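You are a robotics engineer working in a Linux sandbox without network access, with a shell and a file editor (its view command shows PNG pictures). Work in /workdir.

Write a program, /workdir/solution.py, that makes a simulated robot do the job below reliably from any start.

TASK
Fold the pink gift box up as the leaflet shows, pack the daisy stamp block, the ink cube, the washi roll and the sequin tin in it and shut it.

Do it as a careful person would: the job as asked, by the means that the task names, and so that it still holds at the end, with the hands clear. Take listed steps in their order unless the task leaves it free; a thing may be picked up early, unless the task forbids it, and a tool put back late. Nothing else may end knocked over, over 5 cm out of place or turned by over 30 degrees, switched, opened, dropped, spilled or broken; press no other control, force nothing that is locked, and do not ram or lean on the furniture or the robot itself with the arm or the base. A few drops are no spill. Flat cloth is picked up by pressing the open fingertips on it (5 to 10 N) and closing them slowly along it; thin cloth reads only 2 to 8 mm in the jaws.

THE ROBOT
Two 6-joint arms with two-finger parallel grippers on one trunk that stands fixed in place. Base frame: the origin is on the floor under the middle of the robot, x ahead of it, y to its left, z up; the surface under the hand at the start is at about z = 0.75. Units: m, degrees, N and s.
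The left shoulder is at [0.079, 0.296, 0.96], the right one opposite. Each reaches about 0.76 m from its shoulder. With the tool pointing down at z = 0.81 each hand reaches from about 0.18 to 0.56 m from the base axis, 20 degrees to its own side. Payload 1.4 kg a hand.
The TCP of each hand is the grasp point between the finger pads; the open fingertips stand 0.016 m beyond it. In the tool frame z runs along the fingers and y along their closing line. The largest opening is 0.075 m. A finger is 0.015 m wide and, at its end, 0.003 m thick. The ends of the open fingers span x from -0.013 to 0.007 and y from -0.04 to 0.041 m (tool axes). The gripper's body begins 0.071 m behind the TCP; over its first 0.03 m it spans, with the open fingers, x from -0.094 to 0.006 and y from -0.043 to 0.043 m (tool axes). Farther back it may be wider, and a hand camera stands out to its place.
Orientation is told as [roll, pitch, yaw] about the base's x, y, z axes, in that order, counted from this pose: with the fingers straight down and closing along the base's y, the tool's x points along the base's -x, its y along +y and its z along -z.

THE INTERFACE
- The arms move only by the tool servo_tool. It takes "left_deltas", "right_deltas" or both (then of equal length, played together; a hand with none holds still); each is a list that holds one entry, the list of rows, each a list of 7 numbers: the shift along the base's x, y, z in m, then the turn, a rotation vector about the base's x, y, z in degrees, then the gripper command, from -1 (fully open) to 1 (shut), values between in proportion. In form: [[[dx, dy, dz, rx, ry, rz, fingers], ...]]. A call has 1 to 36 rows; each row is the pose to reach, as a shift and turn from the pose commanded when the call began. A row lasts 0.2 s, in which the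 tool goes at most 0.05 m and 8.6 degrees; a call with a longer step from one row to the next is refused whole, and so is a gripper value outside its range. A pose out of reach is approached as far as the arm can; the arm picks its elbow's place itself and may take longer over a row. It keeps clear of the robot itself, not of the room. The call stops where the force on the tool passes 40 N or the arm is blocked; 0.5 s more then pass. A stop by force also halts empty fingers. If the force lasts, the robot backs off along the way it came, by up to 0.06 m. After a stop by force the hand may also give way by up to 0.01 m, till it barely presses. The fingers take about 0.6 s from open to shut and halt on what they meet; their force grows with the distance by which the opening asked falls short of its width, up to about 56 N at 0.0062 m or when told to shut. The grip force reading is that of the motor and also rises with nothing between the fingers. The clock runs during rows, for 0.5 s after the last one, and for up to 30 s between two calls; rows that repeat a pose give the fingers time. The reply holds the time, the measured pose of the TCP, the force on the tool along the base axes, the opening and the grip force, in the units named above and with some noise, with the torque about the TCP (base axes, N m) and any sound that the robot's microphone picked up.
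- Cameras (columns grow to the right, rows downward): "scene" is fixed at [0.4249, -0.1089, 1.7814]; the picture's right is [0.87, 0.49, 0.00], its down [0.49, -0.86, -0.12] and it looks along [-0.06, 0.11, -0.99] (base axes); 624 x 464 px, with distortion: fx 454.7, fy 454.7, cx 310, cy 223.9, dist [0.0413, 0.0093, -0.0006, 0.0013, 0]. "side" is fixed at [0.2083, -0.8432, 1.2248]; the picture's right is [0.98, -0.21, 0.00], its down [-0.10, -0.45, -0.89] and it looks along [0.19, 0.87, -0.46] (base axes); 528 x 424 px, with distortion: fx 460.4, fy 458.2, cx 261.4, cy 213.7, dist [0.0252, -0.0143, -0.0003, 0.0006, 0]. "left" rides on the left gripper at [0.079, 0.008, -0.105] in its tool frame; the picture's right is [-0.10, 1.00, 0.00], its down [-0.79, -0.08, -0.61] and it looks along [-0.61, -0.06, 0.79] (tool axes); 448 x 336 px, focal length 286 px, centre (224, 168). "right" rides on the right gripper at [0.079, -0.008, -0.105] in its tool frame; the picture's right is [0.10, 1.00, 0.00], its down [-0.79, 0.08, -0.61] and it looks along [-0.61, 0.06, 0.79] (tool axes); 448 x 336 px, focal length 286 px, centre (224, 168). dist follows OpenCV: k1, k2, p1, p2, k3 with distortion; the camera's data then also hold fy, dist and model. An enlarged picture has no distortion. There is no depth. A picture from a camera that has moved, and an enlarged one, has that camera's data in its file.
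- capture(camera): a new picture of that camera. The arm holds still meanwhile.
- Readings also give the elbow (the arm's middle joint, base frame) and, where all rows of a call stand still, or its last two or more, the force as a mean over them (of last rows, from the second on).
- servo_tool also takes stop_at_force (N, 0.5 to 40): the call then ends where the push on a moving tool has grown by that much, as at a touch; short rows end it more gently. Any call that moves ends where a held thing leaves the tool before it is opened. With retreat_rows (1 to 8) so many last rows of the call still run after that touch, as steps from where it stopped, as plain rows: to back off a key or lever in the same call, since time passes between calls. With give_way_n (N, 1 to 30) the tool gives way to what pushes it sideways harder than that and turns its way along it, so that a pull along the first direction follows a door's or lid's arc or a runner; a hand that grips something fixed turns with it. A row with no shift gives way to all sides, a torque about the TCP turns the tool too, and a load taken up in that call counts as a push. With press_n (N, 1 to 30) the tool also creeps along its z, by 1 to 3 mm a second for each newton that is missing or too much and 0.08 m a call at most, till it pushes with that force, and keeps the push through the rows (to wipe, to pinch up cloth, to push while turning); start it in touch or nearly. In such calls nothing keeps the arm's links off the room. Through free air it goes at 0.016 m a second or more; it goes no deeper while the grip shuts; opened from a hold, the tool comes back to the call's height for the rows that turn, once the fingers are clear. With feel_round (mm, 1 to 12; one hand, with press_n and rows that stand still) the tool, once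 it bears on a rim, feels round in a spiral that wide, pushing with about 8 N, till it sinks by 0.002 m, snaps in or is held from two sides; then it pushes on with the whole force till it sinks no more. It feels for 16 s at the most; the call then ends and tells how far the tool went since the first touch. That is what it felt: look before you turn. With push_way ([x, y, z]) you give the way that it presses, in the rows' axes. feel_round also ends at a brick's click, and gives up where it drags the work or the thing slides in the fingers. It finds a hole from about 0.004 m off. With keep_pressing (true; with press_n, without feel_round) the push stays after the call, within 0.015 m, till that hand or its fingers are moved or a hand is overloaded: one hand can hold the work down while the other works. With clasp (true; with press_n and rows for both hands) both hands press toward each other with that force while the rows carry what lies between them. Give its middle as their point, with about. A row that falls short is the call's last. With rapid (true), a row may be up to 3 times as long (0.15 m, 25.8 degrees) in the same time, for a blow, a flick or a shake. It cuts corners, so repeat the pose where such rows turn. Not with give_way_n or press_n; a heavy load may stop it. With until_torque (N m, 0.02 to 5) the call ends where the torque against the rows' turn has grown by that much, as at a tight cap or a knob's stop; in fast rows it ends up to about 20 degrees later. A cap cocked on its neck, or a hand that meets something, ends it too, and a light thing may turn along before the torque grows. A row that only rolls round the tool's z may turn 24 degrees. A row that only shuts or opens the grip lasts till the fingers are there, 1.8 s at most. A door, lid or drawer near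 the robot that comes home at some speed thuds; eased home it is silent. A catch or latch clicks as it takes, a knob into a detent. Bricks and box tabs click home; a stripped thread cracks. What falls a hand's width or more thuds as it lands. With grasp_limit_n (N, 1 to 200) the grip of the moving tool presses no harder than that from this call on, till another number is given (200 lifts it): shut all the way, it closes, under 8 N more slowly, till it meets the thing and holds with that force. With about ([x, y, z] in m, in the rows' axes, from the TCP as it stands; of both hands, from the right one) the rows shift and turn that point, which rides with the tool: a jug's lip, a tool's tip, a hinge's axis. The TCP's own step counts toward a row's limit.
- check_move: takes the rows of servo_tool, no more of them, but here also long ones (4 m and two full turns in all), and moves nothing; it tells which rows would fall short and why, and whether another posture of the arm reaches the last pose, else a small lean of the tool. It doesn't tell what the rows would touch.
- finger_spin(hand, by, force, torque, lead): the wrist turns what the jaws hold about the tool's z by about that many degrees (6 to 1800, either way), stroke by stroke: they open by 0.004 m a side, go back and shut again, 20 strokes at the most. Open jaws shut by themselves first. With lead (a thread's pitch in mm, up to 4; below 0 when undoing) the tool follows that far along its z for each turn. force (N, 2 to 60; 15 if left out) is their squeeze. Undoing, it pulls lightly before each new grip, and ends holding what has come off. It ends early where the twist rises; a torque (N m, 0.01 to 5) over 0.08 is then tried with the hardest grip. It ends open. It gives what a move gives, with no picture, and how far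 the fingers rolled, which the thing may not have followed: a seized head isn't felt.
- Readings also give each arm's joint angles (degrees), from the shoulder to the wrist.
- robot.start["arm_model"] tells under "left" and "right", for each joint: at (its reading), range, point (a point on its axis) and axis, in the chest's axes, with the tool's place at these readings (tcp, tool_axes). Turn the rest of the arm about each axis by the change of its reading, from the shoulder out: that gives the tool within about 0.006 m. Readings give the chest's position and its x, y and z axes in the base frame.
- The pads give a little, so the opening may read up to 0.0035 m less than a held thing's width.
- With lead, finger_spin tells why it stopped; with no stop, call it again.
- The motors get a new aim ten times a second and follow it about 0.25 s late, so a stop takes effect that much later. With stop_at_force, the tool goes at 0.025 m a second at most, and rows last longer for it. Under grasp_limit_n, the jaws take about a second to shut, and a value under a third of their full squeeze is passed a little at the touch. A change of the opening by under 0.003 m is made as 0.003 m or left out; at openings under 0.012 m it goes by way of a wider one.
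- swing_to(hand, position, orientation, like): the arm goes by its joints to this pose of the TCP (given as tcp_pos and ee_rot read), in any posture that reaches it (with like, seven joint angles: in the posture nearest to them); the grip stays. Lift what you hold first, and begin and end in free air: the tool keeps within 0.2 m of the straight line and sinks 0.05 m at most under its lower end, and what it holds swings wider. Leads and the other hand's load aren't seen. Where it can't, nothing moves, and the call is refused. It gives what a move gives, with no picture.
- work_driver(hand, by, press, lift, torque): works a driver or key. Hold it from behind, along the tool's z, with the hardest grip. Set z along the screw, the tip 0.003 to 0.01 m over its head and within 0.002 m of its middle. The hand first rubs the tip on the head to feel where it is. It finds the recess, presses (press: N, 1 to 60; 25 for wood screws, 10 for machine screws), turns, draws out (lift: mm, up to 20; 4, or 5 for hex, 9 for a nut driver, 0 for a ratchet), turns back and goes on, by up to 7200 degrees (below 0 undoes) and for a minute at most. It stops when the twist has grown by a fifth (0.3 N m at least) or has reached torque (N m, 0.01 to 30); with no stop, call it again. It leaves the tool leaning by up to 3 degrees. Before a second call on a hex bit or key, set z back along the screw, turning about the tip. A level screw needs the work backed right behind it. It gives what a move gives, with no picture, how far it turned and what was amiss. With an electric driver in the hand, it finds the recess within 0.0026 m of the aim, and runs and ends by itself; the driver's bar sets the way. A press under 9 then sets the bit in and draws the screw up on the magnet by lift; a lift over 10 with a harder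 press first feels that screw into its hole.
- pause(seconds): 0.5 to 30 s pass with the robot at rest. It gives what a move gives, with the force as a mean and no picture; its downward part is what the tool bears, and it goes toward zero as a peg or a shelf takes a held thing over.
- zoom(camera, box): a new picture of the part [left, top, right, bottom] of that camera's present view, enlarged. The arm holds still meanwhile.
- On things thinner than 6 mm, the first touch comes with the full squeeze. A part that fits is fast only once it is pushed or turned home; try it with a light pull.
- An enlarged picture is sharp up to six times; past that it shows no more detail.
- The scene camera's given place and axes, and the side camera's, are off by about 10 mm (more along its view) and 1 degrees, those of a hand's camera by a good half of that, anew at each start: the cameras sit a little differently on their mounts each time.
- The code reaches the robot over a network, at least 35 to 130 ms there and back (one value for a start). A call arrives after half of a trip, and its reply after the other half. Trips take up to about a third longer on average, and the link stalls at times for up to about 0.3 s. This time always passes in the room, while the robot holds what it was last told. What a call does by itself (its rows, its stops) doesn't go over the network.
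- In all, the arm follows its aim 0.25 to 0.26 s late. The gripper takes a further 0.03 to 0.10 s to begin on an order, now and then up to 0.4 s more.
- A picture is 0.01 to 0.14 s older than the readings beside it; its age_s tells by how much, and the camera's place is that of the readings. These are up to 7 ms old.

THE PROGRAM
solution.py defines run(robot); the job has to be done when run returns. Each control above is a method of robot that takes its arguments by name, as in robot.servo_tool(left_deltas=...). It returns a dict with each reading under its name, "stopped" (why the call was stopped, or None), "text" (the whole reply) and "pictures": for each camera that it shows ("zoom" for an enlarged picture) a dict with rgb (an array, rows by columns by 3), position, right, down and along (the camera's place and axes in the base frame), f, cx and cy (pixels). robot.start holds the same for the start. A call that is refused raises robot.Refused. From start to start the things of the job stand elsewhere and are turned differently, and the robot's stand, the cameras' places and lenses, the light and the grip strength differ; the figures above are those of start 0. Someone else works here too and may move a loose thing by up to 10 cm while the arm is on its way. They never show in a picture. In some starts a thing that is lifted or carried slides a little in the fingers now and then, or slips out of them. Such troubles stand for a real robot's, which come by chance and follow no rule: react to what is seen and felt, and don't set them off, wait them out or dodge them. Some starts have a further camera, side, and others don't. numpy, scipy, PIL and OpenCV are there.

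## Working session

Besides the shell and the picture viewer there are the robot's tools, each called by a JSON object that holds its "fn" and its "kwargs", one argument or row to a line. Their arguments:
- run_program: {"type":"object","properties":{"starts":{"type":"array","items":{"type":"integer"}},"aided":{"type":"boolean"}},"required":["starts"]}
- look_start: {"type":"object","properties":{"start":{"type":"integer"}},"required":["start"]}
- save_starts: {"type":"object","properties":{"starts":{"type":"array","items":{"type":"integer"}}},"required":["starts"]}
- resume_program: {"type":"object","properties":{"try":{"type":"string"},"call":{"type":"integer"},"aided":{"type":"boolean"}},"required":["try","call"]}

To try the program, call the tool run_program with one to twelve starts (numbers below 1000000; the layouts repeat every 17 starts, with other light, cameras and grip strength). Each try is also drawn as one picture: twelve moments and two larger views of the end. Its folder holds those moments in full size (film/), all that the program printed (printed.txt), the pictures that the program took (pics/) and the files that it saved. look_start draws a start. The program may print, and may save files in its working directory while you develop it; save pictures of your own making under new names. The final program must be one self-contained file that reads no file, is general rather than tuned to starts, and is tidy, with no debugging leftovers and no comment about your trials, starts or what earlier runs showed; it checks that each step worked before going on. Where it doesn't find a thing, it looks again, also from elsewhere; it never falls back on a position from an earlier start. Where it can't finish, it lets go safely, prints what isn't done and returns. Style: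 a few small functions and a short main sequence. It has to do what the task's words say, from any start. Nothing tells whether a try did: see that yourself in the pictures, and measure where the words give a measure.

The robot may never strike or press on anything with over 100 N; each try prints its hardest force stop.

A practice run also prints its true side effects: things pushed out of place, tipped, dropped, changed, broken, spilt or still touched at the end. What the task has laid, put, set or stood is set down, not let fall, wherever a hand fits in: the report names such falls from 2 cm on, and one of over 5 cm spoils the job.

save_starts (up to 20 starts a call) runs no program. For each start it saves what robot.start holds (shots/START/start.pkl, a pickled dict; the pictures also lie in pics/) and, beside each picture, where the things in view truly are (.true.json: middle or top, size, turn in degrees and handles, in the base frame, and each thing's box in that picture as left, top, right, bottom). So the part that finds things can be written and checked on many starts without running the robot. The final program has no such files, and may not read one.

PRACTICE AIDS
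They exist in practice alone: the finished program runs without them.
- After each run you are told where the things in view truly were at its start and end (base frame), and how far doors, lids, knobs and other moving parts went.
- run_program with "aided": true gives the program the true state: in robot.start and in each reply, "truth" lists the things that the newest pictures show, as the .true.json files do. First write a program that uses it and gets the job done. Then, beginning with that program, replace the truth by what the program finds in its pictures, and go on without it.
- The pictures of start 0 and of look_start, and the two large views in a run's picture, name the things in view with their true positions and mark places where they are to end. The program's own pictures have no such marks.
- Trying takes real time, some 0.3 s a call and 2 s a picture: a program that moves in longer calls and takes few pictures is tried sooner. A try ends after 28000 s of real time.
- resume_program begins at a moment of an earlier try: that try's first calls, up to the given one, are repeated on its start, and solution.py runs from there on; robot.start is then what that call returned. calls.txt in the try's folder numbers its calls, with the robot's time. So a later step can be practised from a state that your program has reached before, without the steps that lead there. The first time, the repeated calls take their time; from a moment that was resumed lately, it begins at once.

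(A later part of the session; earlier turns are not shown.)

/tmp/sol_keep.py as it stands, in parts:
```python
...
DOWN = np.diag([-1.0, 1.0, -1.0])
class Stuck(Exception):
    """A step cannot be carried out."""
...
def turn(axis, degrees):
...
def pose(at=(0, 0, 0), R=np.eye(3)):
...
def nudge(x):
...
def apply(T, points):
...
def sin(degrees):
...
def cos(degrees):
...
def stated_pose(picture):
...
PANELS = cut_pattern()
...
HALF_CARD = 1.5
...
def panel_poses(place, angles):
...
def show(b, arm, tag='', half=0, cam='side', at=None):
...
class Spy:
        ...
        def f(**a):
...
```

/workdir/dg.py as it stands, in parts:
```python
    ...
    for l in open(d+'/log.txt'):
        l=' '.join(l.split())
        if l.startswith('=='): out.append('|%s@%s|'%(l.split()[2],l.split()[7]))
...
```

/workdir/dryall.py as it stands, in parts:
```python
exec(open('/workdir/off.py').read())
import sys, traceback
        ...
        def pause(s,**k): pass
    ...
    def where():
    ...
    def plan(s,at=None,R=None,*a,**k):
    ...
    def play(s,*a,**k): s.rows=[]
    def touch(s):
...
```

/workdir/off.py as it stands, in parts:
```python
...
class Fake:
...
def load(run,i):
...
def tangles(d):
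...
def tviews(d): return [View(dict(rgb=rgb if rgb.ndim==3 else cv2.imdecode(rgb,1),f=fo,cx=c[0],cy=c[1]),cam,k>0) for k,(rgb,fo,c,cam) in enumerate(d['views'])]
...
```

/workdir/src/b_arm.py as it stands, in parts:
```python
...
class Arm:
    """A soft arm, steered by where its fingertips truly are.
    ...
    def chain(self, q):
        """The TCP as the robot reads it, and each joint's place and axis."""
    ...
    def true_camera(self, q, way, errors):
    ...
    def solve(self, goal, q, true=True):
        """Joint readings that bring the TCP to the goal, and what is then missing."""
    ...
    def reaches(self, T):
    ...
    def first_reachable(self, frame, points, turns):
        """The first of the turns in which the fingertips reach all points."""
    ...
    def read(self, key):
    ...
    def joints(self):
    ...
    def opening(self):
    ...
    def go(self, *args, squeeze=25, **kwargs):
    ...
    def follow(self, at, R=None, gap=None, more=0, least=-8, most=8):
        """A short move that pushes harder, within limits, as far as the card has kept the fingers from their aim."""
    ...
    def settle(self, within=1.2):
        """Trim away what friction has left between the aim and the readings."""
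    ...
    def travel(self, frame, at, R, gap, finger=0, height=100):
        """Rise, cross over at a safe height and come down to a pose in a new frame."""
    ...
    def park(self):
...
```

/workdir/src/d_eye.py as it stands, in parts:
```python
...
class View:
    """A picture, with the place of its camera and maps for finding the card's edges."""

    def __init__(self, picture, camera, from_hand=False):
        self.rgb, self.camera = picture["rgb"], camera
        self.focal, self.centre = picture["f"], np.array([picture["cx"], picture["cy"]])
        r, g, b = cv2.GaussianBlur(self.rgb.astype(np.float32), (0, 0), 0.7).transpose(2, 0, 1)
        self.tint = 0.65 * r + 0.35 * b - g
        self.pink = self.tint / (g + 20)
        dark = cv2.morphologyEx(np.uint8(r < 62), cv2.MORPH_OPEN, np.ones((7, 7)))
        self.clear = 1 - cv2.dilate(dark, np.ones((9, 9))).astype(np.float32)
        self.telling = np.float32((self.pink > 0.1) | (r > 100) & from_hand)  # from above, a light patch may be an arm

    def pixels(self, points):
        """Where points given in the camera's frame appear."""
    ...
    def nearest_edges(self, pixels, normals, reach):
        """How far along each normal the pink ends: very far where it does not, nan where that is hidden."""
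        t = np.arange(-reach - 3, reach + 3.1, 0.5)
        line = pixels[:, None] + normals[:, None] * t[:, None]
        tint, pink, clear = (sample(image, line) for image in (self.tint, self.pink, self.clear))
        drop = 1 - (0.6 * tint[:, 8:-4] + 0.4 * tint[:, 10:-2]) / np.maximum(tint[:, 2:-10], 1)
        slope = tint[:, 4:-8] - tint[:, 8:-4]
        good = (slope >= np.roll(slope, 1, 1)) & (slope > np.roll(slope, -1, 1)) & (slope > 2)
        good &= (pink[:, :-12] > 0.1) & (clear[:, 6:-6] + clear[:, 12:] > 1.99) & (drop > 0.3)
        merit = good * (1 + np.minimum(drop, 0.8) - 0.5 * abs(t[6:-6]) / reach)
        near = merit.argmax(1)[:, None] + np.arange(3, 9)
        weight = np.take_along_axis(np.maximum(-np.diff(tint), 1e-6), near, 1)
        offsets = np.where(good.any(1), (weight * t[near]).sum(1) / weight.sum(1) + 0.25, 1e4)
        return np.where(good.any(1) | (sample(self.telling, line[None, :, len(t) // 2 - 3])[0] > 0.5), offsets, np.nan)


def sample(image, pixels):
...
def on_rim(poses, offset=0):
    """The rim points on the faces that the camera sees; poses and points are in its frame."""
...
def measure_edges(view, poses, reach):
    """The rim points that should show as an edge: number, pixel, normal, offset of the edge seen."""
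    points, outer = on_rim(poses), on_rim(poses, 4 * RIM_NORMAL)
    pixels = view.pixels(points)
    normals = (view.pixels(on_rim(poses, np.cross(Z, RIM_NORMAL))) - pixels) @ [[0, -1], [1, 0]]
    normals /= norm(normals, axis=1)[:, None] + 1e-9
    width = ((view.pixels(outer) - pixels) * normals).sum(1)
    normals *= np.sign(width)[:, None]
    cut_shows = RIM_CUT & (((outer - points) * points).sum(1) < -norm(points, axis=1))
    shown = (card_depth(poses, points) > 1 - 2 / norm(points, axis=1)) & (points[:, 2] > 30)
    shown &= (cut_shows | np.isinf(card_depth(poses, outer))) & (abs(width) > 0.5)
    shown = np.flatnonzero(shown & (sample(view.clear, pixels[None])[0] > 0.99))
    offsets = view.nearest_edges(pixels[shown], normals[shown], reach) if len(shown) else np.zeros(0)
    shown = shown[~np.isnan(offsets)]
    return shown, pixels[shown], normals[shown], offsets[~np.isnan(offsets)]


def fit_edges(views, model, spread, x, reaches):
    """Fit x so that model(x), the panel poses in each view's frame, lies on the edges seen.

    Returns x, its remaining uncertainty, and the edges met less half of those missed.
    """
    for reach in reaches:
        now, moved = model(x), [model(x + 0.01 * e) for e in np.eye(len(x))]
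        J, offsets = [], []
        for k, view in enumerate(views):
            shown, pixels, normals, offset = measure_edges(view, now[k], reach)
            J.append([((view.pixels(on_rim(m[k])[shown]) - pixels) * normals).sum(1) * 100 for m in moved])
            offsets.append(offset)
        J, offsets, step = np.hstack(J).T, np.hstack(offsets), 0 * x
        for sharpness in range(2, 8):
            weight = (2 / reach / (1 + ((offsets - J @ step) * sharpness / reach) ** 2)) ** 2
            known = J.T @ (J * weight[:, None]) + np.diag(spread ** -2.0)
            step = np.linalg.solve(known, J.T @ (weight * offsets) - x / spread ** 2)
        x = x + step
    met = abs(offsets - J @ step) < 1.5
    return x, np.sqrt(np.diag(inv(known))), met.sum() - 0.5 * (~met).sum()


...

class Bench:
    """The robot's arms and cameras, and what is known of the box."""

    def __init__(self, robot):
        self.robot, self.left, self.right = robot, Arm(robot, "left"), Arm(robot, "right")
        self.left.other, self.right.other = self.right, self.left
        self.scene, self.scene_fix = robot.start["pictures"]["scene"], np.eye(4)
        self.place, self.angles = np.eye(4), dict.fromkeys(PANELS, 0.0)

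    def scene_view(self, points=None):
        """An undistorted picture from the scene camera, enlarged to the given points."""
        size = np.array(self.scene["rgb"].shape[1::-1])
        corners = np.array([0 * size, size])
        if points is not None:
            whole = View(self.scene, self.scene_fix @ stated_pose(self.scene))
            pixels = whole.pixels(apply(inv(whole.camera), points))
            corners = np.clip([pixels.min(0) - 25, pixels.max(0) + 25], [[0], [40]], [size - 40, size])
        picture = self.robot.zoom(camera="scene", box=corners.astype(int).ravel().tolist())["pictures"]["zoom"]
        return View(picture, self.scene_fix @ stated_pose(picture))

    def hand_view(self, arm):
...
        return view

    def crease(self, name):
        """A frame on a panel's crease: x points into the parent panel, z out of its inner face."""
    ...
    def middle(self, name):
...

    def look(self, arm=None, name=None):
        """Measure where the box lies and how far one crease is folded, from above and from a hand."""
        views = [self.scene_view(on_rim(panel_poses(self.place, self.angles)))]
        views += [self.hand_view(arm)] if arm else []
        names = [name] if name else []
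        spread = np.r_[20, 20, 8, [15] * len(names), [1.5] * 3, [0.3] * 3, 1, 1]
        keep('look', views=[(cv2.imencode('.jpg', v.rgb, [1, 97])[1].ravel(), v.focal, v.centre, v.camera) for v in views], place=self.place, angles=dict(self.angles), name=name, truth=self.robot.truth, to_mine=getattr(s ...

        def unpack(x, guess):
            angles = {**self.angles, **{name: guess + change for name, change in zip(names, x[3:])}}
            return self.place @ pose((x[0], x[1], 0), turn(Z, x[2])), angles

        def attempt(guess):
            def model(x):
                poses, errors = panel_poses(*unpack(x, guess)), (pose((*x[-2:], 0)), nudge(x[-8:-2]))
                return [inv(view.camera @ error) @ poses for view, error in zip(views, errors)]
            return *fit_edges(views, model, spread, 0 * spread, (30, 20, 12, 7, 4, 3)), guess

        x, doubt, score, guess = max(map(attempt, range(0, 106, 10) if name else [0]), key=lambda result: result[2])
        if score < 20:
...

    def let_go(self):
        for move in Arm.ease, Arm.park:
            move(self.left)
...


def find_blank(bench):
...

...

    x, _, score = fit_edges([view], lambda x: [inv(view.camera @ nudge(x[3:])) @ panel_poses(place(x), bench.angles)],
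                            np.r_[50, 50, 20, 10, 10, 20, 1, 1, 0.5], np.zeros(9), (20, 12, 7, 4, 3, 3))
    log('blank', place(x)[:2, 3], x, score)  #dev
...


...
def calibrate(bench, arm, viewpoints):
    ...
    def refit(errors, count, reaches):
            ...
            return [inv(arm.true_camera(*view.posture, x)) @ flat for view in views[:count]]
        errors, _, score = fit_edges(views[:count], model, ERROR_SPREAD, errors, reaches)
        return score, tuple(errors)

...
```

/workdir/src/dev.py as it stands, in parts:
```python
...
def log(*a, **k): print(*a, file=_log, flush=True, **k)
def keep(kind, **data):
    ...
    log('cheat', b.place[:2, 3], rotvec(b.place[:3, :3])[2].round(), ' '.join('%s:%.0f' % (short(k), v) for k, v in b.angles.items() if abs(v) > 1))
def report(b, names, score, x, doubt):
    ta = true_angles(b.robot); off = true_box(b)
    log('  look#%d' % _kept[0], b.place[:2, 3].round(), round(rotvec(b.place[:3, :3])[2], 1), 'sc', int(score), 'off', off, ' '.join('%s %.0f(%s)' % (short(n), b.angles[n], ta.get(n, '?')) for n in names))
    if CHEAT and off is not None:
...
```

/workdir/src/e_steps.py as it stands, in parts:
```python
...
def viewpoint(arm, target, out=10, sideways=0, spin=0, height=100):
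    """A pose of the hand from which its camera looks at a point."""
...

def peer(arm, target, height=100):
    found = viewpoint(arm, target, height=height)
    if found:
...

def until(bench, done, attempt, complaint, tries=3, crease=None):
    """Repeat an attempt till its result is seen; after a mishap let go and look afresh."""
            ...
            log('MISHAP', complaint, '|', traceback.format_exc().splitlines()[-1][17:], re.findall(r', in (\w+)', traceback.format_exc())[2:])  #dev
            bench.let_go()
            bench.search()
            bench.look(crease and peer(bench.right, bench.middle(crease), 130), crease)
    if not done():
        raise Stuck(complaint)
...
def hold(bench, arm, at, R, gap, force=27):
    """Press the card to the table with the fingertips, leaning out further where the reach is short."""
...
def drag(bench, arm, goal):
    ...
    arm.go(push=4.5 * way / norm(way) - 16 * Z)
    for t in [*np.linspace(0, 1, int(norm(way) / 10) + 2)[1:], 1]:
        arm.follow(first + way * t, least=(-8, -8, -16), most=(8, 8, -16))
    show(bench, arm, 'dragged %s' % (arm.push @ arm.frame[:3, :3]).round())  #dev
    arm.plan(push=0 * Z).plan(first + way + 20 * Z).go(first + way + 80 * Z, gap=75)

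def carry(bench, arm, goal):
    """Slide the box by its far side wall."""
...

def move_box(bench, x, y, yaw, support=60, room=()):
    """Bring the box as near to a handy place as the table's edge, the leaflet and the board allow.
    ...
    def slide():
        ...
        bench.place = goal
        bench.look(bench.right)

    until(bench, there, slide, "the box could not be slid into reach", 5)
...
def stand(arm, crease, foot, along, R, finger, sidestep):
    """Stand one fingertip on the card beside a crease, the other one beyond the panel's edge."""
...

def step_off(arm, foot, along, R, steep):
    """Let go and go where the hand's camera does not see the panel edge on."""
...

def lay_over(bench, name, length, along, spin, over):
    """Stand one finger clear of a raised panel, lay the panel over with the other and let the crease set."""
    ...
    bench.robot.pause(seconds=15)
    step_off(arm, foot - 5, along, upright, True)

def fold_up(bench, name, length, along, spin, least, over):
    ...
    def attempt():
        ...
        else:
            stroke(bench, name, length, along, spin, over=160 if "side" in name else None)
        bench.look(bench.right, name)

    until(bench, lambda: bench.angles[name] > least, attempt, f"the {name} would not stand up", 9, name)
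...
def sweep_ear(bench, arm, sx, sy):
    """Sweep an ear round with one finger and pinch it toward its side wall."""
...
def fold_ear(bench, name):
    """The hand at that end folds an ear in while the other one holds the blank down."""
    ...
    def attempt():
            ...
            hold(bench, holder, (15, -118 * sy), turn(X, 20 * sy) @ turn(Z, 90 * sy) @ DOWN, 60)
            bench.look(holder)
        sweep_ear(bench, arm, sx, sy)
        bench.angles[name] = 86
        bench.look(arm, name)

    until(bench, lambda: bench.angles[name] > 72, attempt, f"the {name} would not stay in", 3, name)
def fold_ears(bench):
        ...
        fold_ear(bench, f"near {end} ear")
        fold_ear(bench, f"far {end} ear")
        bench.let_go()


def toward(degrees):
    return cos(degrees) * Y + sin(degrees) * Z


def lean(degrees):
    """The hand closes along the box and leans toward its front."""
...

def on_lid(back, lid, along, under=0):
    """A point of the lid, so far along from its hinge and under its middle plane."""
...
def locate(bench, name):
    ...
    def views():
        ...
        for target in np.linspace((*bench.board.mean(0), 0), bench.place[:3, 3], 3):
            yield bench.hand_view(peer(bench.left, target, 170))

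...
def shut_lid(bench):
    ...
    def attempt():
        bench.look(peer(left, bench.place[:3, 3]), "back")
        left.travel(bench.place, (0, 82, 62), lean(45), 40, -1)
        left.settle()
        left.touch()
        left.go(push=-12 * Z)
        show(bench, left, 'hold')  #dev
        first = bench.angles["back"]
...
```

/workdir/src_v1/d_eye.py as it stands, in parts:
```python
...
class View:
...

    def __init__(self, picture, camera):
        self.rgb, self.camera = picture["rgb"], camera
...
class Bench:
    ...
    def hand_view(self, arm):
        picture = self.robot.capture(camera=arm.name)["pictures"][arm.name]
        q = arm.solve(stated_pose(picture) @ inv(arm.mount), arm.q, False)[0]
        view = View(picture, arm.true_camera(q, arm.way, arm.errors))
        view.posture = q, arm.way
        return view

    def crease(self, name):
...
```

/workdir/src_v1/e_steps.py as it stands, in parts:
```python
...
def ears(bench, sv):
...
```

```bash
cd /workdir
python3 - <<'E'
import re
p='/workdir/src/d_eye.py'; s=open(p).read()
s=s.replace('''        picture = self.robot.capture(camera=arm.name)["pictures"][arm.name]
        q = arm.solve(stated_pose(picture) @ inv(arm.mount), arm.q, False)[0]
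        view = View(picture, arm.true_camera(q, arm.way, arm.errors), True)
        view.posture = q, arm.way
        return view
''','''        arm.reply = self.robot.capture(camera=arm.name)
        posture = arm.joints(), arm.way
        view = View(arm.reply["pictures"][arm.name], arm.true_camera(*posture, arm.errors), True)
        view.posture = posture
        return view
''')
open(p,'w').write(s)
E
grep -n "capture" runs/086_start1/calls.txt | head -3; ls runs/086_start1 | grep -v pkl; ls runs/086_start1/pics | head -4; cat runs/086_start1/pics/$(ls runs/086_start1/pics | grep right.json | head -2 | tail -1) | head -c 700
cat > lookoff.py <<'E'
exec(open('/workdir/off.py').read())
import multiprocessing as mp, os
def views_of(f,d):
    V=tviews(d)
    if '/086' in f and d['arm']:
        run=f.split('/')[-2]; b=load(run+'/../'+run+'/.',1) if 0 else None
        st=pickle.loads(zlib.decompress(base64.b64decode(open(os.path.dirname(f)+'/ck_1.txt').read().split('\n')[1])))
        nom=Arm(Fake(int(run.split('start')[1])),d['arm']).mount
        V[1].camera=V[1].camera@inv(nom)@st[d['arm']]['mount']
    return V
def relook(f):
    d=pickle.load(open(f,'rb')); n=d.get('name')
    if not n: return None
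    b=Bench.__new__(Bench); b.place,b.angles=d['place'],dict(d['angles']); V=views_of(f,d); b.scene_view=lambda p=None:V[0]; b.hand_view=lambda a:V[1]
    try: b.look(True,n)
    except Stuck: b.angles[n]=-99
    return f.split('runs/')[1].replace('_start','/').replace('look_','')[:-4],n,round(b.angles[n]),round(tangles(d)[n])
def survey(pats,tol=3):
    with mp.Pool(2) as p: R=[r for r in p.map(relook,[f for pat in pats for f in sorted(glob.glob(f'/workdir/runs/{pat}/look_*.pkl'))]) if r]
    print(len(R),[r for r in R if abs(r[2]-r[3])>tol])
E
time python3 - <<'E'
exec(open('/workdir/lookoff.py').read())
survey(['086*'],2)
E
```

```text
7:7 14.6 s capture
9:9 19.7 s capture
11:11 24.1 s capture
calls.txt
ck_1.txt
ck_2.txt
ck_3.txt
ck_4.txt
ck_5.txt
ck_6.txt
ck_7.txt
ck_8.txt
film
film.png
log.txt
pics
printed.txt
rows.txt
solution.py
000_left.json
000_left.png
000_right.json
000_right.png
{"position": [0.2521, -0.2856, 0.9567], "right": [-0.2203, 0.9754, -0.0082], "down": [0.6426, 0.1516, 0.751], "along": [0.7338, 0.1602, -0.6603], "f": 286.0, "cx": 224.0, "cy": 168.0, "age_s": 0.076}111 [('086/1/007', 'far side', -24, 81), ('086/1/008', 'far side', -23, 85), ('086/1/034', 'flap', -1, 59), ('086/1/035', 'flap', -10, 71), ('086/1/038', 'lid', 92, 95), ('086/11/007', 'far side', -29, 89), ('086/11/011', 'near side', -5, 80), ('086/11/012', 'near side', -13, 86), ('086/11/016', 'far back ear', 100, 85), ('086/11/020', 'far front ear', 100, 87), ('086/11/021', 'top', 19, 16), ('086/13/011', 'near side', -18, 86), ('086/13/013', 'near back ear', 60, 89), ('086/13/031', 'flap', 57, 60), ('086/13/032', 'flap', -10, 72), ('086/3/014', 'near back ear', 100, 88), ('086/3/017', 'near front ear', 90, 86), ('086/3/018', 'far front ear', 96, 78), ('086/3/021', 'front', 99, 52), ('086/3/022',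 'front', 55, 52), ('086/4/009', 'far side', -27, 86), ('086/4/013', 'near side', -18, 85), ('086/4/016', 'far back ear', 90, 87), ('086/4/019', 'near front ear', 87, 84), ('086/4/020', 'far front ear', 60, 87), ('086/4/021', 'top', 21, 17), ('086/4/024', 'far wing', -4, 0), ('086/4/025', 'far wing', -3, 0), ('086/4/028', 'far wing', -3, 0), ('086/4/031', 'far wing', -3, 0)]
real	1m13.847s
user	2m23.330s
sys	0m0.460s
```

```bash
cd /workdir && cp -r src src_v2 && python3 - <<'E'
def sub(p,a,b):
    p='/workdir/src/'+p; s=open(p).read(); assert s.count(a)==1,(p,a[:60],s.count(a)); open(p,'w').write(s.replace(a,b))
def between_(p,a,z,b):
    p='/workdir/src/'+p; s=open(p).read(); i=s.index(a); j=s.index(z,i+1); open(p,'w').write(s[:i]+b+s[j:])
import inspect
open('/workdir/ed.py','w').write('''def sub(p,a,b):
    p='/workdir/src/'+p; s=open(p).read(); assert s.count(a)==1,(p,a[:60],s.count(a)); open(p,'w').write(s.replace(a,b))
def span(p,a,z,b):
    p='/workdir/src/'+p; s=open(p).read(); i=s.index(a); j=s.index(z,i+1); open(p,'w').write(s[:i]+b+s[j:])
''')
span=between_
D='d_eye.py'
sub(D,'def __init__(self, picture, camera, from_hand=False):','def __init__(self, picture, camera):')
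sub(D,'''        self.telling = np.float32((self.pink > 0.1) | (r > 100) & from_hand)  # from above, a light patch may be an arm
''','''
    def hide(self, joints):
        """Leave out what an arm with these joints covers."""
        joints = apply(inv(self.camera), joints)
        for link in zip(joints, joints[1:]):
            width = 100 * self.focal / np.mean(link, 0)[2]
            cv2.polylines(self.clear, [np.int32(self.pixels(np.array(link)))], False, 0, int(width))
''')
sub(D,'''"""How far along each normal the pink ends: very far where it does not, nan where that is hidden."""''','''"""How far along each normal the pink ends; very far where it does not."""''')
sub(D,'''        offsets = np.where(good.any(1), (weight * t[near]).sum(1) / weight.sum(1) + 0.25, 1e4)
        return np.where(good.any(1) | (sample(self.telling, line[None, :, len(t) // 2 - 3])[0] > 0.5), offsets, np.nan)
''','''        return np.where(good.any(1), (weight * t[near]).sum(1) / weight.sum(1) + 0.25, 1e4)
''')
sub(D,'''    shown = shown[~np.isnan(offsets)]
    return shown, pixels[shown], normals[shown], offsets[~np.isnan(offsets)]
''','''    return shown, pixels[shown], normals[shown], offsets
''')
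sub(D,'''        return View(picture, self.scene_fix @ stated_pose(picture))
''','''        view = View(picture, self.scene_fix @ stated_pose(picture))
        for arm in self.left, self.right:
            view.hide(arm.chain(arm.q)[1][1:4])
        return view
''')
sub(D,'arm.true_camera(*posture, arm.errors), True)','arm.true_camera(*posture, arm.errors))')
span(D,'    def look(self','    def let_go','''    def guesses(self, name):
        """How a crease, and those that move with it, may stand."""
        if name in STATES:
            return [dict(zip(STATES[name][0], state)) for state in STATES[name][1:]]
        parent = PANELS[name][0]
        return [{name: angle, **({parent: self.angles[parent]} if "ear" in name else {})} for angle in range(0, 106, 10)]

    def fit(self, views, guess):
        """The score, place and crease angles of the box that fits the views best, near a guess."""
        angles = {**self.angles, **guess}
        names = [name for name in PANELS if name in guess or "ear" in name or angles[name] > 5]
        spread = np.r_[20, 20, 8, [12 if name in guess else 3 for name in names], CAMERA_SPREAD[:6 * len(views)]]

        def box(x):
            changed = {name: angles[name] + change for name, change in zip(names, x[3:])}
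            return self.place @ pose((x[0], x[1], 0), turn(Z, x[2])), {**angles, **changed}

        def model(x):
            poses, errors = panel_poses(*box(x)), x[3 + len(names):].reshape(-1, 6)
            return [inv(view.camera @ nudge(error)) @ poses for view, error in zip(views, errors)]

        x, score = fit_edges(views, model, spread, 0 * spread, (30, 20, 12, 7, 4, 3))
        place, angles = box(x)
        self.last_x = {**getattr(self, 'last_x', {}), score: x[9 + len(names):]}  #dev
        return score, place, {name: angles[name] for name in guess}

    def look(self, name=None, *hand_views):
        """Measure where the box lies and how far a crease is folded, from above and from the hands."""
        views = [self.scene_view(on_rim(panel_poses(self.place, self.angles))), *hand_views]
        keep('look', views=[(cv2.imencode('.jpg', v.rgb, [1, 97])[1].ravel(), v.focal, v.centre, v.camera) for v in views], place=self.place, angles=dict(self.angles), name=name, truth=self.robot.truth, to_mine=getattr(self, 'to_mine', None), joints=[a.chain(a.q)[1] for a in (self.left, self.right)])  #dev
        self.last_x = {}  #dev
        fits = [self.fit(views, guess) for guess in (self.guesses(name) if name else [{}])]
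        score, place, angles = max(fits, key=lambda fit: fit[0])
        if score < 20:
            log('  look#%d low' % _kept[0], score)  #dev
            raise Stuck("the box is not seen as it should be")
        self.place = place
        self.angles.update(angles)
        report(self, list(angles), score, self.last_x[score])  #dev

''')
sub(D,'''    Returns x, its remaining uncertainty, and the edges met less half of those missed.
''','''    Returns x and a score: the edges met less half of those missed.
''')
sub(D,'return x, np.sqrt(np.diag(inv(known))), met.sum()','return x, met.sum()')
sub(D,'x, _, score = fit_edges([view], lambda','x, score = fit_edges([view], lambda')
sub(D,'''                            np.r_[50, 50, 20''','''                         np.r_[50, 50, 20''')
sub(D,'errors, _, score = fit_edges','errors, score = fit_edges')
sub(D,'''class Bench:
''','''# How far the scene camera, then each view from a hand, may be shifted and turned.
CAMERA_SPREAD = [1, 1, 0.1, 0.01, 0.01, 0.01] + [1.5, 1.5, 1.5, 0.4, 0.4, 0.4] * 2
# Creases that move together, and how they may stand.
STATES = {"front": [("front", "top", "inner"), (0, 0, 0), (0, 16, 0), (25, 16, 0), (50, 16, 0),
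                    (52, 55, 10), (52, 55, 55), (90, 82, 97)],
          "lid": [("lid", "back", "flap"), (94, 88, 86), (86, 89, 90), (75, 89, 80),
                  *((lid, back, 70) for lid in (0, 20, 40, 60) for back in (35, 60, 85))]}


class Bench:
''')
V='dev.py'
sub(V,'def report(b, names, score, x, doubt):','def report(b, names, score, x):')
sub(V,"ta.get(n, '?')) for n in names))","ta.get(n, '?')) for n in names), '#cam', x.round(1) if len(x) and (abs(x) / CAMERA_SPREAD[6:6 + len(x)]).max() > 1.5 else '')")
E
sed -i "s/l=' '.join(l.split())/l=' '.join(l.split('#cam')[0].split())/" dg.py; python3 - <<'E'
exec(open('/workdir/off.py').read())
a=Arm(Fake(0),'left'); print(a.chain(a.q)[1], a.chain(a.q)[0][:3,3])
E
```

```text
[[ 60.  300.2 169. ]
 [ 79.5 295.7 209.9]
 [118.7 286.8 470.8]
 [363.9 231.  451. ]
 [402.6 222.3 377.1]
 [364.2 231.  341.7]] [320.5 231.2 210.6]
```

```bash
cd /workdir && python3 - <<'E'
exec(open('/workdir/ed.py').read())
S='e_steps.py'
span(S,'def peer(','def until(','''def peer(bench, arm, target, height=100):
    """A view of a point from the hand's camera."""
    found = viewpoint(arm, target, height=height)
    if found:
        arm.travel(np.eye(4), *found, 75, height=height)
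    return bench.hand_view(arm)


def inspect(bench, arm, name, target, height=100):
    """Let go of the box and measure a crease from a hand and then, with the arms clear, from above."""
    bench.let_go()
    view = peer(bench, arm, apply(bench.place, target), height)
    arm.park()
    bench.look(name, view)


''')
sub(S,'''            bench.look(crease and peer(bench.right, bench.middle(crease), 130), crease)
''','''            bench.look(crease)
''')
sub(S,'''    for t in [*np.linspace(0, 1, int(norm(way) / 10) + 2)[1:], 1]:
        arm.follow(first + way * t, least=(-8, -8, -16), most=(8, 8, -16))
''','''    for t in [*np.linspace(0, 1, int(norm(way) / 10) + 2)[1:], 1, 1, 1, 1, 1]:
        if (first + way - arm.at()) @ way > 3 * norm(way):
            arm.follow(first + way * t, least=(-10, -10, -16), most=(10, 10, -16))
''')
span(S,'def carry(','def move_box','''def carry(bench, arm, goal, side=1):
    """Slide the box by a side wall; the grip also sets that wall upright."""
    at = np.array([96.5 * side, -20, 25])
    R = arm.first_reachable(bench.place, [at, at + 55 * Z],
                            (turn(Y, -out * side) @ turn(Z, 90) @ DOWN for out in range(0, 30, 5)))
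    arm.travel(bench.place, at, R, 70, height=80)
    arm.settle(2)
    arm.go(gap=3, grip=0, squeeze=20)
    arm.frame = goal
    arm.go(at, R, grip=0, pace=8, squeeze=20)
    arm.plan(gap=45).plan(at + 35 * Z).go(at + 55 * Z, gap=75)


''')
sub(S,'''        bench.look(bench.right)
''','''        bench.look(None, bench.hand_view(bench.right))
''')
span(S,'def step_off','def lay_over','''def step_off(bench, name, foot, along, R):
    """Let go, and measure the panel from both its sides."""
    arm, views = bench.right, []
    arm.go(gap=75, push=-5 * Z, pace=6)
    arm.plan(push=0 * Z).plan((foot - 5, along, 62), R)
    for x in (-15, 100):
        x += next((back for back in (0, 10, 20) if arm.reaches(arm.frame @ pose((x + back, along, 75), R))), 30 - x / 2)
        arm.go((x, along, 75), pace=20)
        views.append(bench.hand_view(arm))
    bench.look(name, *views)


def stroke(bench, name, length, along, spin, roll=40):
    """Clamp a panel between its edge and a fingertip on its parent, and roll the hand to raise it."""
    def tilted(degrees):
        return turn(Y, degrees) @ turn(Z, spin) @ DOWN

    def span(tilt):
        rise = min(length * sin(angle) + foot * sin(tilt), 0.98 * length)
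        return foot * cos(tilt) + np.sqrt(length ** 2 - rise ** 2)

    arm, angle, inner = bench.right, max(0, bench.angles[name]), -np.sign(spin)
    flat = angle < 10
    foot = min(70 - length * cos(angle) - HALF_CARD * sin(angle), 0.75 * length)
    foot = stand(arm, bench.crease(name), foot, along, tilted(-2.8 if flat else 2), inner, 0 if flat else 20)
    if flat:
        arm.finger = 0.3 * inner
        arm.go(push=-22 * Z)
        arm.go(grip=span(0) - 16, rows=4, squeeze=15)
        arm.q, arm.gap, arm.finger = arm.joints(), arm.opening(), inner
        show(bench, arm, 'clamp')  #dev
        arm.go(R=tilted(4), grip=arm.gap - 8, rows=6, squeeze=17)
    else:
        arm.plan(push=-22 * Z).go(gap=span(0))
    show(bench, arm, 'begun')  #dev
    for tilt in 4 + (roll - 4) * np.linspace(0.1, 1, 14) ** 1.5:
        arm.plan(R=tilted(tilt), gap=span(tilt), grip=span(tilt) - 8)
    arm.play(squeeze=17 if flat else 15)
    show(bench, arm, 'roll')  #dev
    if angle > 35:
        bench.robot.pause(seconds=8)
    step_off(bench, name, foot, along, tilted(0))


''')
sub(S,'step_off(arm, foot - 5, along, upright, True)','step_off(bench, name, foot - 5, along, upright)')
sub(S,'''            stroke(bench, name, length, along, spin, over=160 if "side" in name else None)
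        bench.look(bench.right, name)
''','''            stroke(bench, name, length, along, spin)
''')
sub(S,'''            bench.look(holder)
        sweep_ear(bench, arm, sx, sy)
        bench.angles[name] = 86
        bench.look(arm, name)
''','''            bench.look(None, bench.hand_view(holder))
        sweep_ear(bench, arm, sx, sy)
        bench.angles[name] = 86
        bench.look(name, peer(bench, arm, apply(bench.place, (100 * sx + 20, 130 * sy, 0)), 90))
''')
sub(S,'''        fold_ear(bench, f"far {end} ear")
        bench.let_go()
''','''        fold_ear(bench, f"far {end} ear")
        bench.let_go()
    for side, name in (1, "far side"), (-1, "near side"):
        if bench.angles[name] < 80:
            carry(bench, bench.right, bench.place, side)
            inspect(bench, bench.right, name, 0 * Z)
''')
span(S,'def lean(','def on_lid','''def lean(degrees, out=22):
    """The hand closes along the box and leans toward its front."""
    return turn(X, -degrees) @ turn(Y, -out) @ DOWN


def roll_over(arm, first):
    """With a finger under the inner wall, raise the front wall from its angle and roll the inner wall over the ears."""
    def under(front):
        return hinge + 48.2 * toward(front) + 30 * toward(front + 35) + 4 * toward(front - 55)

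    hinge, wide = np.array([-20, 86.5, HALF_CARD]), 56 * (first > 40)
    start = under(first) if first > 10 else hinge + (0, 78, 6)
    arm.travel(arm.other.frame, start + 31 * Y, lean(41), wide, -1)
    arm.settle()
    arm.go(start, pace=6)
    show(None, arm, 'under')  #dev
    least, before = (-1.5, -6, -16), 0 * Z
    for front in np.arange(90, first - 5, -9)[::-1]:
        push, gap = 2.5 * toward(front + 100), max(wide, np.interp(front, (45, 90), (0, 50)))
        arm.follow(under(front), lean(min(50, 41 + front / 3)), gap, push - before, least, (1.5, 1, 5))
        before = push
        if front % 45 == 0: show(None, arm, front)  #dev
    for over in range(133, 214, 8):
        at = hinge + 48.2 * Z + 6.6 * toward(min(over, 185)) + 30 * toward(over) + 3 * toward(over - 90)
        tilt = np.interp(over, (115, 150, 185, 213), (50, 45, 33, 18))
        gap = (89 + np.interp(over, (115, 150, 185), (15, 6, 0)) - at[1]) / cos(tilt)
        push = -3.5 * Y - np.interp(over, (115, 180, 200, 213), (2, 5, 8, 7)) * Z
        arm.follow(at, lean(tilt), gap, push - before, least, (1.5, -2.5, 0))
        before = push
        if over in (149, 181, 213, 245): show(None, arm, (over, (arm.push @ arm.frame[:3, :3]).round().astype(int).tolist()))  #dev


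def click_tabs(arm):
    """Pinch the double wall at its foot, then wipe it down till the tabs click into their slots."""
    R = arm.first_reachable(arm.frame, [(-20, 75, 35)], (lean(0, out) for out in range(22, 45, 4)))
    arm.finger, arm.q, arm.clicked = 1, arm.joints(), False
    arm.go((-20, 88, 24), R, 30, -3 * Z, rows=8)
    show(None, arm, 'upright')  #dev
    for force in (10, 18, 26):
        if arm.at()[2] > 12:
            arm.go((-20, 88, 8), push=-force * Z, pace=4)
            show(None, arm, 'low')  #dev
    for grip in (8.5, 7.5, 9.5, 6.5):
        arm.go(gap=10, push=-3 * Z, grip=4, rows=10, squeeze=35)
        show(None, arm, 'squeezed')  #dev
        if arm.opening() < 6:
            raise Stuck("the double wall is not between the fingers")
        arm.plan(gap=16, grip=16, rows=3).go((-20, 88, 30), push=4 * Z, pace=5)
        arm.go(gap=10, push=0 * Z, grip=grip, rows=5)
        show(None, arm, 'gripped')  #dev
        arm.go((-20, 88, 10), push=-22 * Z, grip=grip, rows=12)
        show(None, arm, 'drawn')  #dev
        arm.go(push=0 * Z, grip=grip)
        if arm.clicked:
            break
    arm.finger = 0
    arm.go((-20, 83, 20), gap=44)


def fold_front(bench):
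    def attempt():
        until(bench, lambda: bench.angles["front"] + bench.angles["top"] > 14,
              lambda: stroke(bench, "top", 51.8, -25, 90, roll=48), "the inner wall's edge would not lift", 6, "top")
        hold(bench, bench.right, (-20, -40), turn(X, 22) @ DOWN, 4)
        roll_over(bench.left, max(0, bench.angles["front"]))
        click_tabs(bench.left)
        bench.angles.update(dict.fromkeys(("near side", "far side", "near front ear", "far front ear"), 89))
        inspect(bench, bench.left, "front", 50 * Y)

    until(bench, lambda: bench.angles["front"] > 80, attempt, "the front wall did not lock", 4, "front")


''')
sub(S,'''        bench.let_go()
        bench.look(peer(bench.left, bench.place[:3, 3]), "back")
''','''        inspect(bench, bench.left, "back", 0 * Z)
''')
sub(S,'yield bench.hand_view(peer(bench.left, target, 170))','yield peer(bench, bench.left, target, 170)')
sub(S,'''        bench.look(peer(left, bench.place[:3, 3]), "back")
        left.travel(bench.place, (0, 82, 62), lean(45), 40, -1)
        left.settle()
        left.touch()
        left.go(push=-12 * Z)
''','''        inspect(bench, left, "back", 0 * Z)
        left.travel(bench.place, (0, 85, 62), lean(45), 40, -1)
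        left.settle()
        left.touch()
        show(bench, left, 'touched')  #dev
        left.go(push=-20 * Z - 2 * Y)
''')
sub(S,'''        bench.let_go()
        bench.look(peer(left, apply(bench.place, 50 * Y)), "lid")
''','''        inspect(bench, left, "lid", 50 * Y)
''')
E
cat dry17.py; cat dryall.py | head -70
```

```text
exec(open('/workdir/dryall.py').read())
import multiprocessing as mp, io, contextlib
def job(i):
    f=io.StringIO()
    with contextlib.redirect_stdout(f): dry_layout(i)
    L=f.getvalue().splitlines()
    return (L[0] if i in (3,8) else str(i))+' '+'; '.join(l.strip().split('/')[-1] for l in L[1:])
with mp.Pool(2) as p: print(*p.map(job,[int(a) for a in sys.argv[1:]] or range(17)),sep='\n')
exec(open('/workdir/off.py').read())
import sys, traceback
EDGES={8:150,3:350,**dict.fromkeys((0,1,2,6,7,9,15),200),**dict.fromkeys((4,10,12,13),250),**dict.fromkeys((5,11,14,16),300)}
def hand_points(gap):
    P=[]
    for s in (1,-1):
        for h,t in ((0,2.5),(26,7),(50,15),(75,22)):
            P+=[(x,s*(gap/2+t),16-h) for x in (6.5,-5.5-0.87*h)]
        P+=[(x,s*43,16-h) for x in (6,-97) for h in (78,103)]+[(x,s*35,16-h) for x in (-10,-80) for h in (150,200)]
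        P+=[(x,s*20,16-h) for x in (70,100) for h in (108,157)]
    return np.array(P)
def dry_layout(i,steps=None,edge=None,verbose=False):
    r=Fake(i); b=Bench(r); t=truth(i); bx=t['pink gift box']
    b.place=pose(world(bx['centre'])*[1,1,0],turn(Z,bx['yaw']-180)); b.edge=EDGES[i]; b.far=apply(b.place,RIM)[:,0].max()
    c=np.mean([world(t[n]['centre']) for n in THINGS],0); yaw=t['daisy stamp block']['yaw']-4
    b.board=apply(pose(c,turn(Z,yaw)),[(x,y,0) for x in range(-75,76,5) for y in range(-90,91,5)])[:,:2]
    class R:
        def pause(s,**k): pass
    b.robot=R(); notes={}
    def where():
        return '/'.join(f.name for f in traceback.extract_stack() if f.name in 'drag carry stroke lay_over sweep_ear hold roll_over click_tabs peer pick'.split() or f.name in [s.__name__ for s in STEPS])+':'+cur[0]
    cur=['']
    def note(kind,v):
        if v>0: k=(where(),kind); notes[k]=max(notes.get(k,0),round(v))
    def queue(s,q,grip=None):
        QUEUE(s,q,grip); H=hand_points(s.gap); C=apply(s.rows[-1][0],HAND); P=apply(s.true_tool(q),H)
        note('platform',np.minimum(190-C[:,0],160-C[:,2]).max())
        note('leaflet',(P[:,0]-0.75*P[:,2]-(b.far+3)).max())
        if 'pack' not in where(): note('board',np.minimum(8-cdist(P[:,:2],b.board).min(1),12-P[:,2]).max())
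        if 'pack' not in where(): note('things',np.minimum(36-cdist(P[:,:2],[world(t[n]['centre'])[:2] for n in THINGS]).min(1),33-P[:,2]).max())
        lead=s.friction()*s.way+s.load()*(1/STIFFNESS+FLEX); note('limit',np.maximum(q+lead-s.high,s.low-q-lead).max()-2)
    def plan(s,at=None,R=None,*a,**k):
        first=s.aim(); PLAN(s,at,R,*a,**k); note('ik',norm(between(s.aim(),pose(first[:3,3] if at is None else at, first[:3,:3] if R is None else R))*[1,1,1,2,2,2])-2); return s
    def play(s,*a,**k): s.rows=[]
    def touch(s):
        p=s.aim()[:3,3]; p[2]=3 if p[2]<30 else 51; s.go(p)
    Arm.queue,Arm.plan,Arm.play,Arm.touch=queue,plan,play,touch; Arm.joints=lambda s:s.q+FLEX*s.load(); Arm.opening=lambda s:s.gap
    def look(s,arm=None,name=None):
        if name:
            a=s.angles[name]; seq=[24,43,79,87] if 'side' in name else [32,61,96] if 'wing' in name else {'flap':[28,57,70],'top':[17]}.get(name,[a])
            s.angles[name]=min([x for x in seq if x>a]+[seq[-1]])
        else: places.append((*s.place[:2,3].round().astype(int).tolist(),round(rotvec(s.place[:3,:3])[2])))
    Bench.look=look; places=[]; b.left.clicked=True
    G=globals(); thing=lambda name: pose(world(t[name]['centre'])*[1,1,0],turn(Z,t[name]['yaw']))
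    G['locate']=lambda b,name: thing(name); G['find_thing']=lambda v,name: thing(name); Bench.hand_view=lambda s,a:None
    for fn in ('fold_up','fold_ear','pack'):
        def wrap(b,name,*a,fn=fn): cur[0]=name; ORIG[fn](b,name,*a); cur[0]=''
        G[fn]=wrap
    b.left.park(); b.right.park()
    for st in STEPS[1:]:
        try: st(b)
        except Stuck as e: notes[(st.__name__,cur[0],str(e))]=1
    print(i,'edge',b.edge,places); [print('     ',*k,v) for k,v in notes.items()]
QUEUE,PLAN=Arm.queue,Arm.plan; ORIG={k:globals()[k] for k in ('fold_up','fold_ear','pack')}
```

```bash
cd /workdir && python3 - <<'E'
exec(open('/workdir/ed.py').read())
S='e_steps.py'
span(S,'    for x in (-15, 100):','        arm.go((x, along','''    for places in range(-15, 30, 10), range(100, 30, -10):
        x = next((x for x in places if arm.reaches(arm.frame @ pose((x, along, 75), R))), 30)
''')
sub(S,'''    until(bench, lambda: bench.angles["front"] > 80, attempt, "the front wall did not lock", 4, "front")
''','''    def locked():
        return bench.angles["front"] > 80 and bench.angles["top"] + bench.angles["inner"] > 160

    until(bench, locked, attempt, "the front wall did not lock", 4, "front")
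''')
s=open('/workdir/dryall.py').read()
s=s.replace("def look(s,arm=None,name=None):\n        if name:","def look(s,name=None,*v):\n        if name=='front': s.angles.update(front=90,top=82,inner=97)\n        elif name:").replace("seq=[24,43,79,87]","seq=[24,43,62,80,87]")
open('/workdir/dryall.py','w').write(s)
E
time python3 - < dry17.py
```

```text
0 
1 
2 
3 edge 350 [(450, -265, -21), (455, -255, -11), (410, -235, -11), (410, -235, -11), (410, -235, -11), (425, -150, 0), (450, -150, 0), (410, -150, 0)] stroke:far side ik 10; stroke:near side ik 4; lay_over:near side ik 4; stroke:far wing ik 5; carry: ik 1; stroke:near wing ik 6; lay_over:near wing ik 5
4 roll_over: things 1
5 
6 stroke:far side ik 0
7 
8 edge 150 [(353, -228, -1), (388, -250, -11), (388, -250, -11), (377, -255, -11), (377, -255, -11), (345, -230, -11), (345, -230, -11), (363, -150, 0), (379, -150, 0)] 
9 
10 
11 
12 
13 
14 
15 stroke:far side ik 4
16 
real	1m27.397s
user	2m45.888s
sys	0m1.818s
```

```bash
cd /workdir && CHEAT=1 ./mk.py 0 7
```

```text
(no output)
```

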